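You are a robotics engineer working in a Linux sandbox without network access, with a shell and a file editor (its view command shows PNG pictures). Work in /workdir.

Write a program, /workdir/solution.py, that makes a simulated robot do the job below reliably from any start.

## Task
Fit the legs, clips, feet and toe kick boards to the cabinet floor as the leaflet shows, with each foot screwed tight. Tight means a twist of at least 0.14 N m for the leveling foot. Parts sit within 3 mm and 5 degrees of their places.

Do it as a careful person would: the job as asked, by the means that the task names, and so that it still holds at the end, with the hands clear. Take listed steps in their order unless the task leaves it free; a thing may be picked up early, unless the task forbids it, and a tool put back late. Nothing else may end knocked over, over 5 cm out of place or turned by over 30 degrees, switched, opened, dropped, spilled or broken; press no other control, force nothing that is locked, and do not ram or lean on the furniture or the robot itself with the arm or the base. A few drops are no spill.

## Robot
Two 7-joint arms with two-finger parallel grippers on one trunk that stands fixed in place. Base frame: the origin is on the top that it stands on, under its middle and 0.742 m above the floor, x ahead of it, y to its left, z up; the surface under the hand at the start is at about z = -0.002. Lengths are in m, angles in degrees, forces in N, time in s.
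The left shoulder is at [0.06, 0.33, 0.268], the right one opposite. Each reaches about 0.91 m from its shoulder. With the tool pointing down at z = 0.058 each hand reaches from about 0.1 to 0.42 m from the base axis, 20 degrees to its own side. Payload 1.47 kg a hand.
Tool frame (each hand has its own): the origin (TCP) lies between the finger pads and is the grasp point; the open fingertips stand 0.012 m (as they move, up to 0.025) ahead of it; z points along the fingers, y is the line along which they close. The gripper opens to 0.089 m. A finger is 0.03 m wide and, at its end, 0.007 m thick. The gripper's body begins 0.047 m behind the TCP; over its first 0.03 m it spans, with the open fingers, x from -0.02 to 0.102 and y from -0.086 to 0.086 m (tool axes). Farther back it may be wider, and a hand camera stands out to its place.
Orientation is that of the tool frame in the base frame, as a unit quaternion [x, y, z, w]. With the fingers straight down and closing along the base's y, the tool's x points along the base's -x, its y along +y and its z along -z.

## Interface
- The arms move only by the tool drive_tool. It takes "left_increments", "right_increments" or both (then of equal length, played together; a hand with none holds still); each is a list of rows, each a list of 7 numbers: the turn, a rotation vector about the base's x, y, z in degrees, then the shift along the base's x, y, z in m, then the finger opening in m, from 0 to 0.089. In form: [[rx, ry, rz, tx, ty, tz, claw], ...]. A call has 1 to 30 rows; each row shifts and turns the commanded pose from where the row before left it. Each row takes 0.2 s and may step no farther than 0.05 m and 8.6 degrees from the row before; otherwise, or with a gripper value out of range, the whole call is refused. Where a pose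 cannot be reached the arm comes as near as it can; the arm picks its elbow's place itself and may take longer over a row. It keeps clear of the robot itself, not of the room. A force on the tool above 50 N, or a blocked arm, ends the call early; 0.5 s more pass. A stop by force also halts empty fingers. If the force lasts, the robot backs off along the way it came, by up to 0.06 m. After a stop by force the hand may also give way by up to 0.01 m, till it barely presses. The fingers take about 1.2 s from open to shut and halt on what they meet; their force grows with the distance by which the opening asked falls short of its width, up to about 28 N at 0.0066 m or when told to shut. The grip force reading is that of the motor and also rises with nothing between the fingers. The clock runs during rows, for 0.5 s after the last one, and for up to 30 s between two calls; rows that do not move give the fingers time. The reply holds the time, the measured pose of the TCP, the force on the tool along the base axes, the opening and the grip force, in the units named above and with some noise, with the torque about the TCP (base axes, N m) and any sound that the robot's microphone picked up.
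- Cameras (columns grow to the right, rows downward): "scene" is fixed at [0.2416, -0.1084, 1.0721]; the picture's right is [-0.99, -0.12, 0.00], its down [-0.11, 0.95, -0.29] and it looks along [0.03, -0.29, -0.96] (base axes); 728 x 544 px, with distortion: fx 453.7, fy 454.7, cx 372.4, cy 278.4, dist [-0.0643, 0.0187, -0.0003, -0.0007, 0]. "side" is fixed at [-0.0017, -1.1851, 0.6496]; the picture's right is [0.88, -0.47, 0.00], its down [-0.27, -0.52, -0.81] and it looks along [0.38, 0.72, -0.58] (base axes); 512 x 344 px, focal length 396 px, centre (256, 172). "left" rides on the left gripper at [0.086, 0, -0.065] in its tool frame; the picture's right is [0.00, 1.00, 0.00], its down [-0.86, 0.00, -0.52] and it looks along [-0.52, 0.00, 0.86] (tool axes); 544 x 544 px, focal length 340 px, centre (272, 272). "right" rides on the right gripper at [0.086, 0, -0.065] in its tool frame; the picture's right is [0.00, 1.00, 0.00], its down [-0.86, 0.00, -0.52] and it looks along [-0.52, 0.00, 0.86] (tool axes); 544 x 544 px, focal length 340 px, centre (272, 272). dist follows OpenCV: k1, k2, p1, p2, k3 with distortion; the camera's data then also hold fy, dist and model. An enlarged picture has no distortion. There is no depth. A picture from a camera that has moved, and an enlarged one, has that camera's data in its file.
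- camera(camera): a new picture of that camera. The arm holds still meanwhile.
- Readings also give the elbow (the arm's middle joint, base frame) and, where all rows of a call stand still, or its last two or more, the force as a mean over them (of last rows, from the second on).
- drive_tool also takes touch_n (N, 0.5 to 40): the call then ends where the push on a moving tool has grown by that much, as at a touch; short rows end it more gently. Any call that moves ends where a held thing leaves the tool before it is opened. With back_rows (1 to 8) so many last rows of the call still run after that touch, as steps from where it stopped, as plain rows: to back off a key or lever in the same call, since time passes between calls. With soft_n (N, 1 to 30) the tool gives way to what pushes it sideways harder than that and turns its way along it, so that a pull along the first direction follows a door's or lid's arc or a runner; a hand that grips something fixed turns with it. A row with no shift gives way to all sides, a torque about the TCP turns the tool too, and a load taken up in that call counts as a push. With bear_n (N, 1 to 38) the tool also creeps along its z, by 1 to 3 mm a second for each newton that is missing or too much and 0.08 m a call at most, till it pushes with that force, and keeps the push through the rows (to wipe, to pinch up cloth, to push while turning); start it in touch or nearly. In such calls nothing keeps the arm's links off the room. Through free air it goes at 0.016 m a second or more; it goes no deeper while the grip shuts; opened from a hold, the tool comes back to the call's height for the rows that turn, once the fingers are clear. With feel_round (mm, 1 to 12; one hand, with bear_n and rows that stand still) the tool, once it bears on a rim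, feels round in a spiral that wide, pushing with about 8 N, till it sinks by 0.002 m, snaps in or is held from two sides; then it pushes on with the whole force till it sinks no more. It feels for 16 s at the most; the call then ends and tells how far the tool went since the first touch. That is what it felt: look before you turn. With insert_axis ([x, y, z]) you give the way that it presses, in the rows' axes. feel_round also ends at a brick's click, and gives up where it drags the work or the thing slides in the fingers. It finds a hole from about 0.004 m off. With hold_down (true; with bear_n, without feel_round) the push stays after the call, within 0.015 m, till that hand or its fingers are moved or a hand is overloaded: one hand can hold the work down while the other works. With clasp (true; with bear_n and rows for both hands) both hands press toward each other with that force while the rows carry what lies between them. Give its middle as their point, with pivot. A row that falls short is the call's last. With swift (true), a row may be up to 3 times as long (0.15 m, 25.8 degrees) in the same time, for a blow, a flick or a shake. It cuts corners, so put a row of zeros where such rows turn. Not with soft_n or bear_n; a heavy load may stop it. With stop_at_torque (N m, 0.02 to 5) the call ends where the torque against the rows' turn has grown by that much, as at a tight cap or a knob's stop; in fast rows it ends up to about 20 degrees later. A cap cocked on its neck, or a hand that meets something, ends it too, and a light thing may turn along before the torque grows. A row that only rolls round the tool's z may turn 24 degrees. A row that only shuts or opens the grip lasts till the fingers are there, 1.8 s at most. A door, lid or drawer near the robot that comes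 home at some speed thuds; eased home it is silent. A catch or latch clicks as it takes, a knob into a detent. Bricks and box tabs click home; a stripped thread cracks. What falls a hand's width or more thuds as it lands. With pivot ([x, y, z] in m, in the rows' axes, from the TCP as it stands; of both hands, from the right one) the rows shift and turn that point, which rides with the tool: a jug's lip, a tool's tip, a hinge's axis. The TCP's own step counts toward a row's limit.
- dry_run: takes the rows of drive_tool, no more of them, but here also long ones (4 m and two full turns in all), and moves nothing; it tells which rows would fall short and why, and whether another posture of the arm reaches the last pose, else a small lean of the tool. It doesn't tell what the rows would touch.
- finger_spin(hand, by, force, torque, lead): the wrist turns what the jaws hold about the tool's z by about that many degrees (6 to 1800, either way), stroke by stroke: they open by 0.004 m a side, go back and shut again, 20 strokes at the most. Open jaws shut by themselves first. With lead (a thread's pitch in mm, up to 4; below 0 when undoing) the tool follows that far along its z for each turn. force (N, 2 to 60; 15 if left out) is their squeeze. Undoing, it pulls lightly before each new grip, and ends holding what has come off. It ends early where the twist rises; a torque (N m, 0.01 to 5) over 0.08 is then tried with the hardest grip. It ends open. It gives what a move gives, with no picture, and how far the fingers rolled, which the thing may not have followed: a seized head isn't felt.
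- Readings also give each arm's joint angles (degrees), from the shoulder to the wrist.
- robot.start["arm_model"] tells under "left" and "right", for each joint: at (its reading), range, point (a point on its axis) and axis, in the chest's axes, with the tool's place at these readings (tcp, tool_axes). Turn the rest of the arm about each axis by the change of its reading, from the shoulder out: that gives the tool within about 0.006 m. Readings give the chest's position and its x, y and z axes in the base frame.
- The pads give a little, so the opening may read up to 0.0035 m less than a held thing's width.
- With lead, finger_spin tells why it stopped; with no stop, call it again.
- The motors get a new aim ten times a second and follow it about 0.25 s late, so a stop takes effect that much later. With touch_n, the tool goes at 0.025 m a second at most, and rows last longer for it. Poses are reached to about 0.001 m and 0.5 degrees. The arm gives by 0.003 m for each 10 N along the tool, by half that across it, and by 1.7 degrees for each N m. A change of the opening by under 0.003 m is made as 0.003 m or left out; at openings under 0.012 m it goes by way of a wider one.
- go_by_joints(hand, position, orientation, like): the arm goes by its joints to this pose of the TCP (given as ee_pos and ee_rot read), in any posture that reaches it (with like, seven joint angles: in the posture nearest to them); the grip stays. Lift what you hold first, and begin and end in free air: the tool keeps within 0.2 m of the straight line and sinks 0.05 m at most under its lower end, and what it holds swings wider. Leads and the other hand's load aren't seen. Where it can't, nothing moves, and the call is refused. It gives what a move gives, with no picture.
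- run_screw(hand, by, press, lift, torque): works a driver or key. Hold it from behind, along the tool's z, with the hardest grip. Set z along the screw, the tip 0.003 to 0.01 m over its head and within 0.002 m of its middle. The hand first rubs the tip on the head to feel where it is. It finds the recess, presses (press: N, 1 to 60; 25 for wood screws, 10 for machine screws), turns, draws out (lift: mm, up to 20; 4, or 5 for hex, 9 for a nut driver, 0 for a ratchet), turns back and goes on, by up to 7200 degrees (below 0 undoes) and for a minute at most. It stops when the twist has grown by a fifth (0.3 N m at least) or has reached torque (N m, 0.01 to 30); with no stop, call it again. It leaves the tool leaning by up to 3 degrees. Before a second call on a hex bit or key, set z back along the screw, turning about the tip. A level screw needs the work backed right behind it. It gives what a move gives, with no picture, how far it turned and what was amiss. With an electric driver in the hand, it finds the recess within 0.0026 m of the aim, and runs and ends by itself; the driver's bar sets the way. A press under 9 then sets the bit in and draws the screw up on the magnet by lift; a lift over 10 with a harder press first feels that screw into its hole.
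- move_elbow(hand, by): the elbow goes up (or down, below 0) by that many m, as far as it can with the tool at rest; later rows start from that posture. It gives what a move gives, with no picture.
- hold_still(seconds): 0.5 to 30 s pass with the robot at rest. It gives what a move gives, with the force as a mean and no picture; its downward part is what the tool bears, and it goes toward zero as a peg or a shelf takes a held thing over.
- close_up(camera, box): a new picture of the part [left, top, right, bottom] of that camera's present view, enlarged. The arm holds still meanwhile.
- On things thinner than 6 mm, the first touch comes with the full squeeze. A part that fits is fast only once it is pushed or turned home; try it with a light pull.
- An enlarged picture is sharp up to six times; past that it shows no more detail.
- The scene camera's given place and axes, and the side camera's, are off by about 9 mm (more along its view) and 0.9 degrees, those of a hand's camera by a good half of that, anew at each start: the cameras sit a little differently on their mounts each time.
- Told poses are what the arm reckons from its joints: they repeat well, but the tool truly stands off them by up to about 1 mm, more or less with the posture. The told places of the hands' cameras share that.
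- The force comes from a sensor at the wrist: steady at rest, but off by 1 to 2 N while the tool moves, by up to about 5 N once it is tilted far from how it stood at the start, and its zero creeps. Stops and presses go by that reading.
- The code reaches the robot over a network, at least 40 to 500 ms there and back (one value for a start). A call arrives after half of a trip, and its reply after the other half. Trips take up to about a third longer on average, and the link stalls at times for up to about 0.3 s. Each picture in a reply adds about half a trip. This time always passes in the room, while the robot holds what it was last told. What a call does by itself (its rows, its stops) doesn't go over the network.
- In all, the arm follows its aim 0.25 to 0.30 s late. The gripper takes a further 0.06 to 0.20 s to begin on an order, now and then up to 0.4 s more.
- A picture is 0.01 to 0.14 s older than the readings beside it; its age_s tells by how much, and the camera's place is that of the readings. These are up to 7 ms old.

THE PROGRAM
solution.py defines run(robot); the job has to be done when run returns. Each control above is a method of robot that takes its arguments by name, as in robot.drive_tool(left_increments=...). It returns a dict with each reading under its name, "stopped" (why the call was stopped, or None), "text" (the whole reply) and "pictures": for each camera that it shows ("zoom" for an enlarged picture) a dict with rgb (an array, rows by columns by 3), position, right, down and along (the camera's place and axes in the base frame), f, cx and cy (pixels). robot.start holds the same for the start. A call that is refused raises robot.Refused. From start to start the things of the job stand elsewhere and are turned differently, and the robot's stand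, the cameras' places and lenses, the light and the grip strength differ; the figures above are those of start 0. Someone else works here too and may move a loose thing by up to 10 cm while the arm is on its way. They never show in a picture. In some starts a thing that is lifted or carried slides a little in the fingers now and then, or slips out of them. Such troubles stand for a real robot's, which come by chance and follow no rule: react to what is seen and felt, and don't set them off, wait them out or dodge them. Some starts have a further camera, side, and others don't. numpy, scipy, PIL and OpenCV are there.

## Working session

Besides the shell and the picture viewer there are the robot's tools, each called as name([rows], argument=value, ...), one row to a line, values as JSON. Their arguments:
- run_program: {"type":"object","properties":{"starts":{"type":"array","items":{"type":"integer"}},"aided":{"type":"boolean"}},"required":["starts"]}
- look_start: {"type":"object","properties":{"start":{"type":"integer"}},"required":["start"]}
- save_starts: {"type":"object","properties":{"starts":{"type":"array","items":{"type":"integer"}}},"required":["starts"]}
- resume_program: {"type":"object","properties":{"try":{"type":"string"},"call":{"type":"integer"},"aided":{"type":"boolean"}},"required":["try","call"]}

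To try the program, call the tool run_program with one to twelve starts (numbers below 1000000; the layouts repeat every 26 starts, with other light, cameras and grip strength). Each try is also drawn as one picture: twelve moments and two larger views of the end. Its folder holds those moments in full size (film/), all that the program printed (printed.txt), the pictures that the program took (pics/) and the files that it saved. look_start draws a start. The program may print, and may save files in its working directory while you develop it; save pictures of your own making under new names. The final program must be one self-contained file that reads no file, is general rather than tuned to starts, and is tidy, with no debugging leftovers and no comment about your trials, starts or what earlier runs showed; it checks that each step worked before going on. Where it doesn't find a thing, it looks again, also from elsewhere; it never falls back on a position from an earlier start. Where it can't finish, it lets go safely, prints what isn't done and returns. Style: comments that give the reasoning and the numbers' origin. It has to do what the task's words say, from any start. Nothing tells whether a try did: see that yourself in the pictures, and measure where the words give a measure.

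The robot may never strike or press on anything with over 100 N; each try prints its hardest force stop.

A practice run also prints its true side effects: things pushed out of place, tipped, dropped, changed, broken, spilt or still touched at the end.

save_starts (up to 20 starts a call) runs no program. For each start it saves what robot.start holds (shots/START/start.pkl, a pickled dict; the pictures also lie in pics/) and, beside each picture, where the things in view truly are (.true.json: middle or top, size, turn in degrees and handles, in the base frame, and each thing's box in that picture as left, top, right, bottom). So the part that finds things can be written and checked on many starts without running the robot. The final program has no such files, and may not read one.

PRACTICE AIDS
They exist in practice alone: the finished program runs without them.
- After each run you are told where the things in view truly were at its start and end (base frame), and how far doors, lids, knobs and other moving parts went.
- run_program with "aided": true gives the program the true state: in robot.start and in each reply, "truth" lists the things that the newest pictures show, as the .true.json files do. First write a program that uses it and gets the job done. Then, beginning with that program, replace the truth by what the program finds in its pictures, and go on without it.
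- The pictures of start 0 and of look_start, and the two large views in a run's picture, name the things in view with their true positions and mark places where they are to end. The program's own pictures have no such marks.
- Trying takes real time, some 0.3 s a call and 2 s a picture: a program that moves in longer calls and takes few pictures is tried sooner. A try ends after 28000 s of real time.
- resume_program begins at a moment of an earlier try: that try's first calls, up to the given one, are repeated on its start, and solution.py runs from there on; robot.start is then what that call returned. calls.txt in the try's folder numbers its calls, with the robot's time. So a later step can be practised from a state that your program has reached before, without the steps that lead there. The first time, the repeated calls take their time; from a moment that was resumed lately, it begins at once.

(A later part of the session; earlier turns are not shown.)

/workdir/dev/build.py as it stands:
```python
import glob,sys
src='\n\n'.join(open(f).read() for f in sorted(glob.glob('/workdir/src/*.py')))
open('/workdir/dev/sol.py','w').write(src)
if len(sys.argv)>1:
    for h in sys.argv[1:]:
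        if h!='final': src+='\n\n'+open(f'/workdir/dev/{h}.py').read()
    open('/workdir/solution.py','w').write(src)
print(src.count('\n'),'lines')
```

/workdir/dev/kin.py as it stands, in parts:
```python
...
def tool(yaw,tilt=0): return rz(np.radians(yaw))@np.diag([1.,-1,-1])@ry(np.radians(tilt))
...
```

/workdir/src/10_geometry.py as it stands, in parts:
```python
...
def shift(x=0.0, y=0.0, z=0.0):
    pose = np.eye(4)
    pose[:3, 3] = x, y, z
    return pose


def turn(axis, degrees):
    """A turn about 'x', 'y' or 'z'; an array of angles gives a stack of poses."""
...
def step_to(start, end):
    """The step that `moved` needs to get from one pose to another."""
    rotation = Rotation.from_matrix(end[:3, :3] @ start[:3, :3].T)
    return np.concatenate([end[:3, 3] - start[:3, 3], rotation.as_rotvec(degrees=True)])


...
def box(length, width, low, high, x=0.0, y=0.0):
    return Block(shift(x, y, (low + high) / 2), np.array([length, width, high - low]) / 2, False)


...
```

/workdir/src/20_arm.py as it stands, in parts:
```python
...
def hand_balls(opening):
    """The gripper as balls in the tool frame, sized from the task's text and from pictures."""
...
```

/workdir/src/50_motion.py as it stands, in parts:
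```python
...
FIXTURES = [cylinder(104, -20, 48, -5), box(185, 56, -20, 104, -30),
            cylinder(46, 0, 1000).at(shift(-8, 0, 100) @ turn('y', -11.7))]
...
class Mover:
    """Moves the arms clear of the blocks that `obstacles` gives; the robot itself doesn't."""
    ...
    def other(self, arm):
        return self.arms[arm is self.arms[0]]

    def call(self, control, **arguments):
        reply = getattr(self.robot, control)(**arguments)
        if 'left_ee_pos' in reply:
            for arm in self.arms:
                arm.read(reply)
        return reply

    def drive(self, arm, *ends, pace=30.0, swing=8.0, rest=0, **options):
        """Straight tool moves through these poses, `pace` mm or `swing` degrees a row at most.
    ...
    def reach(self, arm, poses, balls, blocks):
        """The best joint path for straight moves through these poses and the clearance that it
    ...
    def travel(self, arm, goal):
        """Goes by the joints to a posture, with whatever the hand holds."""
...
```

View /workdir/v/a.jpg

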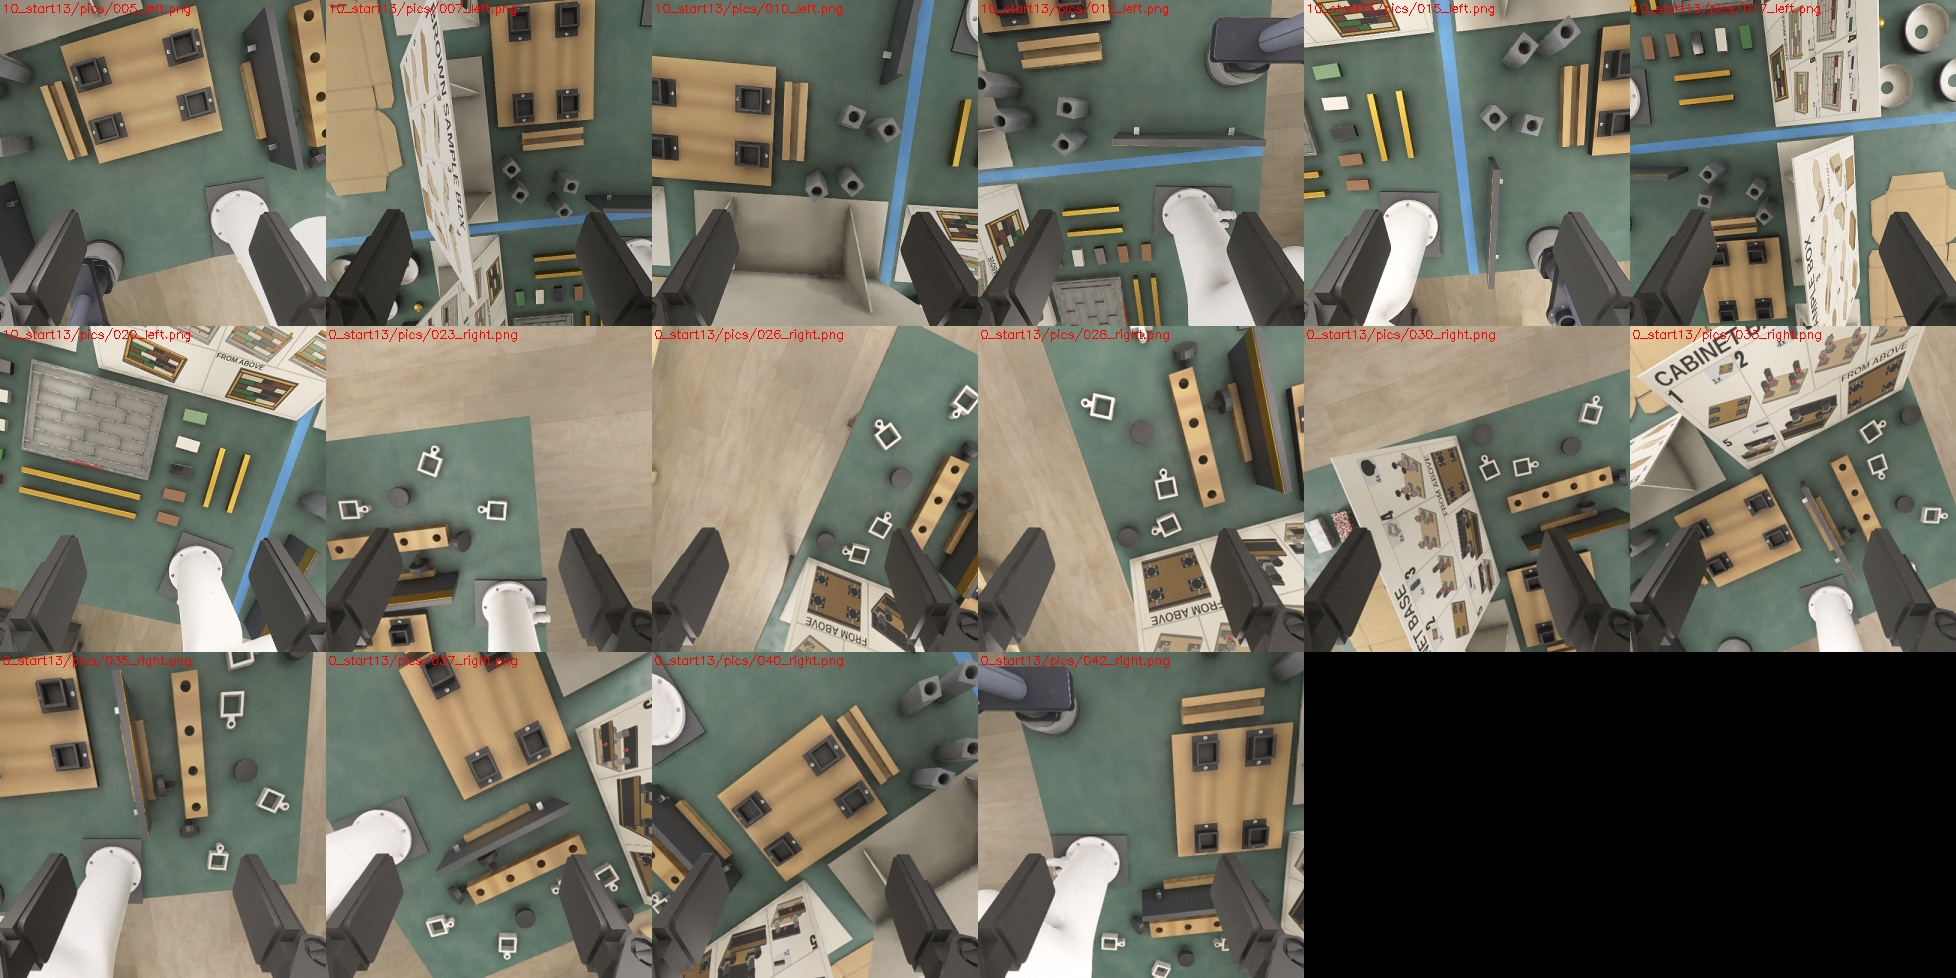

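```bash
cd /workdir && cat > dev/h_survey.py <<'EOF'
import pickle,time
UNSEEN=[box(1200,2400,-50,110,400),box(600,2400,-50,275,740)]
MOUNT=shift(86,0,-65)@turn('y',-31.2)@turn('z',90)
def down(yaw,tilt=0): return turn('z',yaw)@turn('x',180)@turn('y',tilt)
def from_camera(x,y,z,yaw,tilt):
    T=down(yaw,tilt); T[:3,3]=np.array([x,y,z])-T[:3,:3]@MOUNT[:3,3]; return T
SURVEY={'right':[(110,-660,430,-90,20),(330,-770,450,-130,20),(320,-610,420,170,20),(540,-640,520,-100,20),(520,-380,520,-20,20),(320,-460,420,0,15),(320,-290,420,70,20),(320,-120,420,150,20),(170,-90,430,90,15)],
        'left':[(300,450,450,20,20),(500,270,520,90,20),(330,200,420,0,15),(170,90,430,-90,15),(320,40,420,-170,20),(480,-40,520,-90,20),(290,-200,430,-10,20)]}
def park(arm): return np.array([95*arm.side,-20,0,115,0,85,0.])
def run(robot):
    m=Mover(robot,lambda held=None:FIXTURES+UNSEEN); out=[]
    def save(arm,rep,key):
        out.append(dict(arm=arm.name,pic=rep['pictures'][key],joints={a.name:a.joints for a in m.arms},tool={a.name:a.tool for a in m.arms},width={a.name:a.width for a in m.arms},truth=rep.get('truth'),aim=arm.aim,zoom=key=='zoom'))
    F=1000*np.array([t for t in robot.start['truth'] if t['name']=='cabinet floor'][0]['centre'])
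    for arm in m.arms:
        if arm.tool[2,3]<345 and arm.tool[0,3]>250: m.drive(arm,shift(z=350-arm.tool[2,3])@arm.tool)
    for arm in m.arms[::-1]:
        m.travel(m.other(arm),park(m.other(arm)))
        for s in SURVEY[arm.name]:
            r=m.reach(arm,[from_camera(*s)],hand_balls(89),m.obstacles())
            if r is None: print('no',s); continue
            m.travel(arm,r[0][-1]); save(arm,m.call('camera',camera=arm.name),arm.name)
        C=[]
        for tilt,yaw in itertools.product((0,-20),range(0,360,30)):
            T=down(yaw,tilt); T[:3,3]=F-T[:3,:3]@(MOUNT@[0,-.25*390,390,1])[:3]
            r=m.reach(arm,[T],hand_balls(89),m.obstacles())
            if r and r[1]>12 and abs(r[0][0,6])<160: C.append((T,r[0][0]))
        pick=[C.pop(0)]
        while C and len(pick)<4: pick.append(C.pop(int(np.argmax([min(norm(step_to(c[0],p[0])[3:]) for p in pick) for c in C]))))
        pick.sort(key=lambda c:-c[1][6]*np.sign(arm.joints[6]))
        for T,q in pick:
            m.travel(arm,q); save(arm,m.call('close_up',camera=arm.name,box=[112,27,432,347]),'zoom')
    pickle.dump((out,robot.start.get('truth')),open('survey.pkl','wb'))
EOF
python3 dev/build.py h_survey
```

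```text
472 lines
```

run_program(starts=[1,4,7,8,9,19,21,23], aided=true)

```text
start 1: the program ran to its end; ended at 63 s after 48 calls; force stops 0; side effects: none; picture: runs/011_start1/film.png
truly, at the start (base frame, m): cabinet floor middle [0.274, -0.309, 0.01], turned -3.0 degrees; cabinet leg middle [0.302, 0.004, 0.033], turned -173.0 degrees; toe kick clip middle [0.263, -0.684, -0.002], turned 4.0 degrees; cabinet leg middle [0.102, 0.011, 0.033], turned -59.0 degrees; toe kick clip middle [0.493, -0.669, -0.002], turned -75.0 degrees; cabinet leg middle [0.054, -0.211, 0.033], turned 177.0 degrees; toe kick clip middle [0.198, -0.651, -0.002], turned 11.0 degrees; cabinet leg middle [0.465, -0.252, 0.033], turned 105.0 degrees; toe kick clip middle [0.189, -0.767, -0.002], turned -50.0 degrees; toe kick board middle [0.272, -0.137, 0.041], turned -172.0 degrees; toe kick board middle [0.373, -0.493, 0.041], turned 14.0 degrees; leveling foot middle [0.505, -0.607, 0.006], turned -108.0 degrees; leveling foot middle [0.195, -0.501, 0.008], turned 165.0 degrees; leveling foot middle [0.355, -0.658, 0.008], turned 85.0 degrees; leveling foot middle [0.451, -0.744, 0.008], turned 77.0 degrees; leaflet middle [0.583, -0.062, 0.124], turned 96.0 degrees
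truly, at the end (base frame, m): cabinet floor middle [0.274, -0.309, 0.01], turned -3.0 degrees; cabinet leg middle [0.302, 0.004, 0.033], turned -173.0 degrees; toe kick clip middle [0.263, -0.684, -0.002], turned 4.0 degrees; cabinet leg middle [0.102, 0.011, 0.033], turned -59.0 degrees; toe kick clip middle [0.493, -0.669, -0.002], turned -75.0 degrees; cabinet leg middle [0.054, -0.211, 0.033], turned 177.0 degrees; toe kick clip middle [0.198, -0.651, -0.002], turned 11.0 degrees; cabinet leg middle [0.465, -0.252, 0.033], turned 105.0 degrees; toe kick clip middle [0.189, -0.767, -0.002], turned -50.0 degrees; toe kick board middle [0.272, -0.137, 0.041], turned -172.0 degrees; toe kick board middle [0.373, -0.493, 0.041], turned 14.0 degrees; leveling foot middle [0.505, -0.607, 0.006], turned -108.0 degrees; leveling foot middle [0.195, -0.501, 0.008], turned 165.0 degrees; leveling foot middle [0.355, -0.658, 0.008], turned 85.0 degrees; leveling foot middle [0.451, -0.744, 0.008], turned 77.0 degrees; board stand middle [0.375, -0.5, -0.001], turned 14.0 degrees

start 4: the program ran to its end; ended at 65 s after 48 calls; force stops 0; side effects: none; picture: runs/011_start4/film.png
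truly, at the start (base frame, m): cabinet floor middle [0.311, -0.362, 0.019], turned -93.0 degrees; cabinet leg middle [0.397, -0.117, 0.042], turned 71.0 degrees; toe kick clip middle [0.148, -0.754, 0.006], turned 5.0 degrees; cabinet leg middle [0.265, -0.087, 0.042], turned -167.0 degrees; toe kick clip middle [0.318, -0.787, 0.006], turned 88.0 degrees; cabinet leg middle [0.384, -0.054, 0.042], turned -4.0 degrees; toe kick clip middle [0.232, -0.784, 0.006], turned -58.0 degrees; cabinet leg middle [0.438, -0.204, 0.042], turned 159.0 degrees; toe kick clip middle [0.389, -0.849, 0.006], turned -3.0 degrees; toe kick board middle [0.164, -0.058, 0.044], turned 72.0 degrees; toe kick board middle [0.312, -0.547, 0.049], turned -15.0 degrees; leveling foot middle [0.036, -0.434, 0.017], turned 124.0 degrees; leveling foot middle [0.081, -0.603, 0.017], turned 93.0 degrees; leveling foot middle [0.323, -0.69, 0.014], turned 29.0 degrees; leveling foot middle [0.068, -0.747, 0.017], turned -57.0 degrees; leaflet middle [0.578, -0.186, 0.132], turned 87.0 degrees
truly, at the end (base frame, m): cabinet floor middle [0.311, -0.362, 0.019], turned -93.0 degrees; cabinet leg middle [0.397, -0.117, 0.042], turned 71.0 degrees; toe kick clip middle [0.148, -0.754, 0.006], turned 5.0 degrees; cabinet leg middle [0.265, -0.087, 0.042], turned -167.0 degrees; toe kick clip middle [0.318, -0.787, 0.006], turned 88.0 degrees; cabinet leg middle [0.384, -0.054, 0.042], turned -4.0 degrees; toe kick clip middle [0.232, -0.784, 0.006], turned -58.0 degrees; cabinet leg middle [0.438, -0.204, 0.042], turned 159.0 degrees; toe kick clip middle [0.389, -0.849, 0.006], turned -3.0 degrees; toe kick board middle [0.164, -0.058, 0.044], turned 72.0 degrees; toe kick board middle [0.312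, -0.547, 0.049], turned -15.0 degrees; leveling foot middle [0.036, -0.434, 0.017], turned 124.0 degrees; leveling foot middle [0.081, -0.603, 0.017], turned 93.0 degrees; leveling foot middle [0.323, -0.69, 0.014], turned 29.0 degrees; leveling foot middle [0.068, -0.747, 0.017], turned -57.0 degrees; board stand middle [0.31, -0.554, 0.008], turned -15.0 degrees

start 7: the program ran to its end; ended at 86 s after 52 calls; force stops 0; side effects: none; picture: runs/011_start7/film.png
truly, at the start (base frame, m): cabinet floor middle [0.335, -0.095, 0.01], turned -86.0 degrees; cabinet leg middle [0.16, -0.141, 0.033], turned -57.0 degrees; toe kick clip middle [0.341, -0.548, -0.003], turned -170.0 degrees; cabinet leg middle [0.336, 0.173, 0.033], turned 120.0 degrees; toe kick clip middle [0.214, -0.534, -0.003], turned -49.0 degrees; cabinet leg middle [0.339, 0.247, 0.033], turned 132.0 degrees; toe kick clip middle [0.408, -0.53, -0.003], turned 101.0 degrees; cabinet leg middle [0.151, 0.139, 0.033], turned -25.0 degrees; toe kick clip middle [0.481, -0.458, -0.003], turned -2.0 degrees; toe kick board middle [0.314, 0.1, 0.04], turned -176.0 degrees; toe kick board middle [0.301, -0.28, 0.04], turned 12.0 degrees; leveling foot middle [0.095, -0.52, 0.008], turned -91.0 degrees; leveling foot middle [0.416, -0.456, 0.008], turned 4.0 degrees; leveling foot middle [0.167, -0.412, 0.005], turned -34.0 degrees; leveling foot middle [0.421, -0.391, 0.013], turned -84.0 degrees; leaflet middle [0.559, 0.123, 0.123], turned 97.0 degrees
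truly, at the end (base frame, m): cabinet floor middle [0.335, -0.095, 0.01], turned -86.0 degrees; cabinet leg middle [0.16, -0.141, 0.033], turned -57.0 degrees; toe kick clip middle [0.341, -0.548, -0.003], turned -170.0 degrees; cabinet leg middle [0.336, 0.173, 0.033], turned 120.0 degrees; toe kick clip middle [0.214, -0.534, -0.003], turned -49.0 degrees; cabinet leg middle [0.339, 0.247, 0.033], turned 132.0 degrees; toe kick clip middle [0.408, -0.53, -0.003], turned 101.0 degrees; cabinet leg middle [0.151, 0.139, 0.033], turned -25.0 degrees; toe kick clip middle [0.481, -0.458, -0.003], turned -2.0 degrees; toe kick board middle [0.314, 0.1, 0.04], turned -176.0 degrees; toe kick board middle [0.301, -0.28, 0.04], turned 12.0 degrees; leveling foot middle [0.095, -0.52, 0.008], turned -91.0 degrees; leveling foot middle [0.416, -0.456, 0.008], turned 4.0 degrees; leveling foot middle [0.167, -0.412, 0.005], turned -34.0 degrees; leveling foot middle [0.421, -0.391, 0.013], turned -84.0 degrees; board stand middle [0.302, -0.287, -0.001], turned 12.0 degrees

start 8: the program ran to its end; ended at 75 s after 48 calls; force stops 0; side effects: none; picture: runs/011_start8/film.png
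truly, at the start (base frame, m): cabinet floor middle [0.358, -0.407, 0.019], turned -77.0 degrees; cabinet leg middle [0.125, -0.394, 0.042], turned -139.0 degrees; toe kick clip middle [0.139, -0.787, 0.006], turned 6.0 degrees; cabinet leg middle [0.107, -0.206, 0.042], turned -82.0 degrees; toe kick clip middle [0.379, -0.799, 0.006], turned 0.0 degrees; cabinet leg middle [0.347, -0.088, 0.042], turned 130.0 degrees; toe kick clip middle [0.235, -0.881, 0.006], turned -40.0 degrees; cabinet leg middle [0.17, -0.095, 0.042], turned -162.0 degrees; toe kick clip middle [0.456, -0.83, 0.006], turned -139.0 degrees; toe kick board middle [0.318, -0.229, 0.049], turned -178.0 degrees; toe kick board middle [0.38, -0.616, 0.049], turned 14.0 degrees; leveling foot middle [0.15, -0.624, 0.017], turned -169.0 degrees; leveling foot middle [0.191, -0.482, 0.017], turned -91.0 degrees; leveling foot middle [0.312, -0.792, 0.017], turned -161.0 degrees; leveling foot middle [0.502, -0.68, 0.022], turned -84.0 degrees; short black tile middle [0.287, 0.26, 0.004], turned -81.0 degrees
truly, at the end (base frame, m): cabinet floor middle [0.358, -0.407, 0.019], turned -77.0 degrees; cabinet leg middle [0.125, -0.394, 0.042], turned -139.0 degrees; toe kick clip middle [0.139, -0.787, 0.006], turned 6.0 degrees; cabinet leg middle [0.107, -0.206, 0.042], turned -82.0 degrees; toe kick clip middle [0.379, -0.799, 0.006], turned 0.0 degrees; cabinet leg middle [0.347, -0.088, 0.042], turned 130.0 degrees; toe kick clip middle [0.235, -0.881, 0.006], turned -40.0 degrees; cabinet leg middle [0.17, -0.095, 0.042], turned -162.0 degrees; toe kick clip middle [0.456, -0.83, 0.006], turned -139.0 degrees; toe kick board middle [0.318, -0.229, 0.049], turned -178.0 degrees; toe kick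 board middle [0.38, -0.616, 0.049], turned 14.0 degrees; leveling foot middle [0.15, -0.624, 0.017], turned -169.0 degrees; leveling foot middle [0.191, -0.482, 0.017], turned -91.0 degrees; leveling foot middle [0.312, -0.792, 0.017], turned -161.0 degrees; leveling foot middle [0.502, -0.68, 0.022], turned -84.0 degrees; board stand middle [0.317, -0.222, 0.008], turned 2.0 degrees

start 9: the program ran to its end; ended at 71 s after 54 calls; force stops 0; side effects: none; picture: runs/011_start9/film.png
truly, at the start (base frame, m): cabinet floor middle [0.327, 0.033, 0.015], turned -89.0 degrees; cabinet leg middle [0.093, -0.027, 0.038], turned -45.0 degrees; toe kick clip middle [0.115, -0.218, 0.003], turned -63.0 degrees; cabinet leg middle [0.202, 0.351, 0.038], turned 89.0 degrees; toe kick clip middle [0.365, -0.418, 0.003], turned 90.0 degrees; cabinet leg middle [0.323, 0.476, 0.038], turned -90.0 degrees; toe kick clip middle [0.323, -0.324, 0.003], turned 97.0 degrees; cabinet leg middle [0.133, 0.185, 0.038], turned -6.0 degrees; toe kick clip middle [0.202, -0.398, 0.003], turned 119.0 degrees; toe kick board middle [0.342, 0.257, 0.046], turned 178.0 degrees; toe kick board middle [0.329, -0.164, 0.046], turned 3.0 degrees; leveling foot middle [0.127, -0.103, 0.013], turned 0.0 degrees; leveling foot middle [0.448, -0.419, 0.013], turned -50.0 degrees; leveling foot middle [0.382, -0.26, 0.018], turned -89.0 degrees; leveling foot middle [0.447, -0.196, 0.017], turned -176.0 degrees; leaflet middle [0.606, -0.208, 0.128], turned -85.0 degrees
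truly, at the end (base frame, m): cabinet floor middle [0.327, 0.033, 0.015], turned -89.0 degrees; cabinet leg middle [0.093, -0.027, 0.038], turned -45.0 degrees; toe kick clip middle [0.115, -0.218, 0.003], turned -63.0 degrees; cabinet leg middle [0.202, 0.351, 0.038], turned 89.0 degrees; toe kick clip middle [0.365, -0.418, 0.003], turned 90.0 degrees; cabinet leg middle [0.323, 0.476, 0.038], turned -90.0 degrees; toe kick clip middle [0.323, -0.324, 0.003], turned 97.0 degrees; cabinet leg middle [0.133, 0.185, 0.038], turned -6.0 degrees; toe kick clip middle [0.202, -0.398, 0.003], turned 119.0 degrees; toe kick board middle [0.342, 0.257, 0.046], turned 178.0 degrees; toe kick board middle [0.329, -0.164, 0.046], turned 3.0 degrees; leveling foot middle [0.127, -0.103, 0.013], turned 0.0 degrees; leveling foot middle [0.448, -0.419, 0.013], turned -50.0 degrees; leveling foot middle [0.382, -0.26, 0.018], turned -89.0 degrees; leveling foot middle [0.447, -0.196, 0.017], turned -176.0 degrees; board stand middle [0.329, -0.171, 0.004], turned 3.0 degrees

start 19: the program ran to its end; ended at 92 s after 54 calls; force stops 0; side effects: none; picture: runs/011_start19/film.png
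truly, at the start (base frame, m): cabinet floor middle [0.249, -0.262, 0.018], turned -96.0 degrees; cabinet leg middle [0.253, 0.04, 0.041], turned -25.0 degrees; toe kick clip middle [0.102, -0.672, 0.005], turned 19.0 degrees; cabinet leg middle [0.093, -0.222, 0.041], turned 129.0 degrees; toe kick clip middle [0.18, -0.644, 0.005], turned -2.0 degrees; cabinet leg middle [0.095, -0.165, 0.041], turned -27.0 degrees; toe kick clip middle [0.317, -0.657, 0.005], turned 99.0 degrees; cabinet leg middle [0.272, 0.131, 0.041], turned -39.0 degrees; toe kick clip middle [0.19, -0.727, 0.005], turned -98.0 degrees; toe kick board middle [0.394, 0.045, 0.043], turned -96.0 degrees; toe kick board middle [0.042, -0.462, 0.043], turned 169.0 degrees; leveling foot middle [0.004, -0.65, 0.016], turned -135.0 degrees; leveling foot middle [0.015, -0.554, 0.016], turned -174.0 degrees; leveling foot middle [0.243, -0.636, 0.016], turned 85.0 degrees; leveling foot middle [0.337, -0.564, 0.021], turned -91.0 degrees; leaflet middle [0.524, -0.073, 0.131], turned 84.0 degrees
truly, at the end (base frame, m): cabinet floor middle [0.249, -0.262, 0.018], turned -96.0 degrees; cabinet leg middle [0.253, 0.04, 0.041], turned -25.0 degrees; toe kick clip middle [0.102, -0.672, 0.005], turned 19.0 degrees; cabinet leg middle [0.093, -0.222, 0.041], turned 129.0 degrees; toe kick clip middle [0.18, -0.644, 0.005], turned -2.0 degrees; cabinet leg middle [0.095, -0.165, 0.041], turned -27.0 degrees; toe kick clip middle [0.317, -0.657, 0.005], turned 99.0 degrees; cabinet leg middle [0.272, 0.131, 0.041], turned -39.0 degrees; toe kick clip middle [0.19, -0.727, 0.005], turned -98.0 degrees; toe kick board middle [0.394, 0.045, 0.043], turned -96.0 degrees; toe kick board middle [0.042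, -0.462, 0.043], turned 169.0 degrees; leveling foot middle [0.004, -0.65, 0.016], turned -135.0 degrees; leveling foot middle [0.015, -0.554, 0.016], turned -174.0 degrees; leveling foot middle [0.243, -0.636, 0.016], turned 85.0 degrees; leveling foot middle [0.337, -0.564, 0.021], turned -91.0 degrees; board stand middle [0.234, -0.446, 0.007], turned -6.0 degrees

start 21: the program ran to its end; ended at 70 s after 48 calls; force stops 0; side effects: none; picture: runs/011_start21/film.png
truly, at the start (base frame, m): cabinet floor middle [0.277, -0.322, 0.011], turned -7.0 degrees; cabinet leg middle [0.042, -0.224, 0.034], turned 176.0 degrees; toe kick clip middle [0.097, -0.796, -0.002], turned -23.0 degrees; cabinet leg middle [0.277, -0.089, 0.034], turned -31.0 degrees; toe kick clip middle [0.189, -0.776, -0.002], turned -14.0 degrees; cabinet leg middle [0.097, -0.082, 0.034], turned -97.0 degrees; toe kick clip middle [0.305, -0.798, -0.002], turned 27.0 degrees; cabinet leg middle [0.346, -0.072, 0.034], turned 34.0 degrees; toe kick clip middle [0.386, -0.758, -0.002], turned -4.0 degrees; toe kick board middle [0.236, 0.059, 0.036], turned 32.0 degrees; toe kick board middle [0.296, -0.527, 0.041], turned -6.0 degrees; leveling foot middle [0.046, -0.497, 0.009], turned -153.0 degrees; leveling foot middle [0.212, -0.617, 0.006], turned -119.0 degrees; leveling foot middle [0.099, -0.577, 0.009], turned -53.0 degrees; leveling foot middle [0.385, -0.622, 0.006], turned -7.0 degrees; leaflet middle [0.564, -0.169, 0.124], turned 88.0 degrees
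truly, at the end (base frame, m): cabinet floor middle [0.277, -0.322, 0.011], turned -7.0 degrees; cabinet leg middle [0.042, -0.224, 0.034], turned 176.0 degrees; toe kick clip middle [0.097, -0.796, -0.002], turned -23.0 degrees; cabinet leg middle [0.277, -0.089, 0.034], turned -31.0 degrees; toe kick clip middle [0.189, -0.776, -0.002], turned -14.0 degrees; cabinet leg middle [0.097, -0.082, 0.034], turned -97.0 degrees; toe kick clip middle [0.305, -0.798, -0.002], turned 27.0 degrees; cabinet leg middle [0.346, -0.072, 0.034], turned 34.0 degrees; toe kick clip middle [0.386, -0.758, -0.002], turned -4.0 degrees; toe kick board middle [0.236, 0.059, 0.036], turned 32.0 degrees; toe kick board middle [0.296, -0.527, 0.041], turned -6.0 degrees; leveling foot middle [0.046, -0.497, 0.009], turned -153.0 degrees; leveling foot middle [0.212, -0.617, 0.006], turned -119.0 degrees; leveling foot middle [0.099, -0.577, 0.009], turned -53.0 degrees; leveling foot middle [0.385, -0.622, 0.006], turned -7.0 degrees; board stand middle [0.295, -0.534, 0.0], turned -6.0 degrees

start 23: the program ran to its end; ended at 72 s after 53 calls; force stops 0; side effects: none; picture: runs/011_start23/film.png
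truly, at the start (base frame, m): cabinet floor middle [0.302, -0.267, 0.017], turned -97.0 degrees; cabinet leg middle [0.139, -0.055, 0.04], turned 38.0 degrees; toe kick clip middle [0.052, -0.677, 0.005], turned 59.0 degrees; cabinet leg middle [0.128, -0.152, 0.04], turned -114.0 degrees; toe kick clip middle [0.147, -0.617, 0.005], turned 75.0 degrees; cabinet leg middle [0.255, 0.011, 0.04], turned 178.0 degrees; toe kick clip middle [0.346, -0.714, 0.005], turned -7.0 degrees; cabinet leg middle [0.34, -0.005, 0.04], turned 41.0 degrees; toe kick clip middle [0.246, -0.63, 0.005], turned 59.0 degrees; toe kick board middle [0.313, -0.082, 0.048], turned 166.0 degrees; toe kick board middle [0.217, -0.464, 0.048], turned -6.0 degrees; leveling foot middle [0.101, -0.53, 0.02], turned -97.0 degrees; leveling foot middle [0.017, -0.584, 0.015], turned 110.0 degrees; leveling foot middle [0.361, -0.624, 0.019], turned 174.0 degrees; leveling foot middle [0.278, -0.73, 0.015], turned 95.0 degrees; leaflet middle [0.567, -0.089, 0.13], turned 84.0 degrees
truly, at the end (base frame, m): cabinet floor middle [0.302, -0.267, 0.017], turned -97.0 degrees; cabinet leg middle [0.139, -0.055, 0.04], turned 38.0 degrees; toe kick clip middle [0.052, -0.677, 0.005], turned 59.0 degrees; cabinet leg middle [0.128, -0.152, 0.04], turned -114.0 degrees; toe kick clip middle [0.147, -0.617, 0.005], turned 75.0 degrees; cabinet leg middle [0.255, 0.011, 0.04], turned 178.0 degrees; toe kick clip middle [0.346, -0.714, 0.005], turned -7.0 degrees; cabinet leg middle [0.34, -0.005, 0.04], turned 41.0 degrees; toe kick clip middle [0.246, -0.63, 0.005], turned 59.0 degrees; toe kick board middle [0.313, -0.082, 0.048], turned 166.0 degrees; toe kick board middle [0.217, -0.464,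 0.048], turned -6.0 degrees; leveling foot middle [0.101, -0.53, 0.02], turned -97.0 degrees; leveling foot middle [0.017, -0.584, 0.015], turned 110.0 degrees; leveling foot middle [0.361, -0.624, 0.019], turned 174.0 degrees; leveling foot middle [0.278, -0.73, 0.015], turned 95.0 degrees; board stand middle [0.216, -0.471, 0.006], turned -6.0 degrees
```

```bash
cd /workdir && cat > /tmp/b.py <<'EOF'
import sys,pickle,time,glob; sys.path.insert(0,'/workdir/dev')
from sol import *
np.set_printoptions(precision=2,suppress=True,linewidth=170)
S={}
for f in sorted(glob.glob('runs/01[01]_*/survey.pkl')):
  V,_=pickle.load(open(f,'rb')); M={'left':[],'right':[]}
  for v in V:
    p=v['pic']; im=cv2.GaussianBlur(p['rgb'].astype(np.float32),(0,0),1.)+4; l=np.log(im); ch=np.dstack([l[...,0]-l[...,1],l[...,2]-l[...,1],l[...,1]])
    g=(ch[...,0]+ch[...,1]<-.2)&(ch[...,0]<-.08)
    if g.mean()<.03: continue
    mat=np.median(ch[g],0); M[v['arm']].append(mat); ch-=mat
    S.setdefault('mat',[]).extend(ch[g][::3000])
    def at(X):
        c=(np.array(X)/1000-p['position'])@np.array([p['right'],p['down'],p['along']]).T
        u,w=p['cx']+p['f']*c[0]/c[2],p['cy']+p['f']*c[1]/c[2]
        return ch[int(w)-6:int(w)+7,int(u)-6:int(u)+7].reshape(-1,3) if 10<u<530 and 10<w<320 else None
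    for t in v['truth']:
        k=t['name'].split()[-1]; T=shift(*1000*np.array(t['centre']))@turn('z',t['yaw'])
        for name,loc in {'floor':[('floor',(0,0,0)),('socket',(90,52,10))],'leg':[('legtop',(0,0,42)),('legside',(0,0,-15))],'foot':[('foot',(0,0,12))],'clip':[('clip',(0,-10,7))],'board':[('board',(0,-7,20))],'holder':[('holder',(0,0,13))]}.get(k,[]):
            c=at((T@[*loc,1])[:3])
            if c is None: continue
            if name in('clip','legtop'): c=c[np.argsort(c[:,2])[-25:]]
            S.setdefault(name,[]).append(np.median(c,0))
  print(f[5:16],*[(h,np.mean(M[h],0),np.std(M[h],0)) for h in M])
for k,v in S.items(): print(k,len(v),*np.percentile(v,[3,25,50,75,97],axis=0).T)
EOF
python3 /tmp/b.py | sed 's/array//g'; P=runs/011_start21/pics; ls $P/*.png | tr '\n' ' ' | sed 's/runs.011_start21.pics.//g'
```

```text
010_start0/ ('left', ([-0.22, -0.07,  4.96], dtype=float32), ([0.  , 0.  , 0.06], dtype=float32)) ('right', ([-0.17, -0.1 ,  4.85], dtype=float32), ([0. , 0. , 0.1], dtype=float32))
010_start13 ('left', ([-0.15, -0.12,  4.67], dtype=float32), ([0.  , 0.  , 0.09], dtype=float32)) ('right', ([-0.15, -0.11,  4.78], dtype=float32), ([0.  , 0.  , 0.06], dtype=float32))
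010_start16 ('left', ([-0.21, -0.07,  4.92], dtype=float32), ([0.  , 0.  , 0.04], dtype=float32)) ('right', ([-0.19, -0.07,  4.79], dtype=float32), ([0.  , 0.  , 0.06], dtype=float32))
010_start2/ ('left', ([-0.24, -0.04,  4.96], dtype=float32), ([0.  , 0.  , 0.07], dtype=float32)) ('right', ([-0.2 , -0.07,  4.79], dtype=float32), ([0.01, 0.  , 0.06], dtype=float32))
011_start1/ ('left', ([-0.25, -0.04,  4.66], dtype=float32), ([0.  , 0.  , 0.07], dtype=float32)) ('right', ([-0.2 , -0.07,  4.76], dtype=float32), ([0.01, 0.  , 0.06], dtype=float32))
011_start19 ('left', ([-0.15, -0.13,  4.78], dtype=float32), ([0.01, 0.  , 0.1 ], dtype=float32)) ('right', ([-0.12, -0.15,  4.82], dtype=float32), ([0.  , 0.  , 0.09], dtype=float32))
011_start21 ('left', ([-0.17, -0.06,  4.84], dtype=float32), ([0.  , 0.  , 0.06], dtype=float32)) ('right', ([-0.22, -0.01,  4.91], dtype=float32), ([0. , 0. , 0.1], dtype=float32))
011_start23 ('left', ([-0.13, -0.17,  4.63], dtype=float32), ([0.  , 0.  , 0.07], dtype=float32)) ('right', ([-0.12, -0.17,  5.01], dtype=float32), ([0.  , 0.  , 0.07], dtype=float32))
011_start4/ ('left', ([-0.21, -0.06,  4.92], dtype=float32), ([0.  , 0.  , 0.06], dtype=float32)) ('right', ([-0.18, -0.07,  4.97], dtype=float32), ([0.01, 0.  , 0.06], dtype=float32))
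011_start7/ ('left', ([-0.24, -0.07,  4.85], dtype=float32), ([0.  , 0.  , 0.06], dtype=float32)) ('right', ([-0.17, -0.13,  4.72], dtype=float32), ([0.  , 0.  , 0.07], dtype=float32))
011_start8/ ('left', ([-0.17, -0.08,  4.89], dtype=float32), ([0.  , 0.  , 0.04], dtype=float32)) ('right', ([-0.17, -0.09,  5.12], dtype=float32), ([0.01, 0.  , 0.1 ], dtype=float32))
011_start9/ ('left', ([-0.2 , -0.07,  4.77], dtype=float32), ([0.01, 0.  , 0.06], dtype=float32)) ('right', ([-0.21, -0.06,  4.77], dtype=float32), ([0.01, 0.  , 0.08], dtype=float32))
mat 8134 [-0.05 -0.02  0.    0.02  0.05] [-0.03 -0.01 -0.    0.01  0.02] [-0.44 -0.12  0.    0.09  0.26]
floor 127 [0.2  0.29 0.31 0.34 0.36] [-0.25 -0.24 -0.22 -0.2  -0.17] [0.26 0.35 0.42 0.48 0.56]
socket 95 [0.18 0.18 0.19 0.2  0.21] [0.06 0.07 0.07 0.08 0.09] [-0.87 -0.64 -0.51 -0.41 -0.29]
legtop 176 [0.15 0.16 0.16 0.17 0.18] [0.09 0.1  0.1  0.11 0.12] [-0.51 -0.01  0.19  0.27  0.39]
legside 236 [0.11 0.13 0.15 0.16 0.18] [0.06 0.09 0.1  0.11 0.12] [-0.69 -0.28 -0.15 -0.    0.28]
board 109 [0.09 0.18 0.2  0.24 0.43] [-0.67 -0.09  0.03  0.08  0.11] [-0.79 -0.48 -0.16 -0.04  0.08]
clip 196 [0.12 0.17 0.19 0.2  0.22] [0.01 0.04 0.05 0.07 0.16] [0.34 0.59 0.64 0.69 0.76]
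foot 181 [0.16 0.17 0.18 0.19 0.2 ] [0.04 0.07 0.08 0.08 0.1 ] [-0.95 -0.43 -0.3  -0.22 -0.04]
holder 21 [0.28 0.31 0.33 0.35 0.36] [-0.25 -0.23 -0.22 -0.2  -0.19] [0.14 0.28 0.33 0.39 0.44]
000_left.png 000_right.png 000_scene.png 000_side.png 005_left.png 007_left.png 010_left.png 012_left.png 015_left.png 017_left.png 020_left.png 022_zoom.png 024_zoom.png 029_right.png 032_right.png 034_right.png 037_right.png 039_right.png 041_right.png 044_right.png 046_right.png 049_right.png 051_zoom.png 054_zoom.png 056_zoom.png 058_zoom.png 
```

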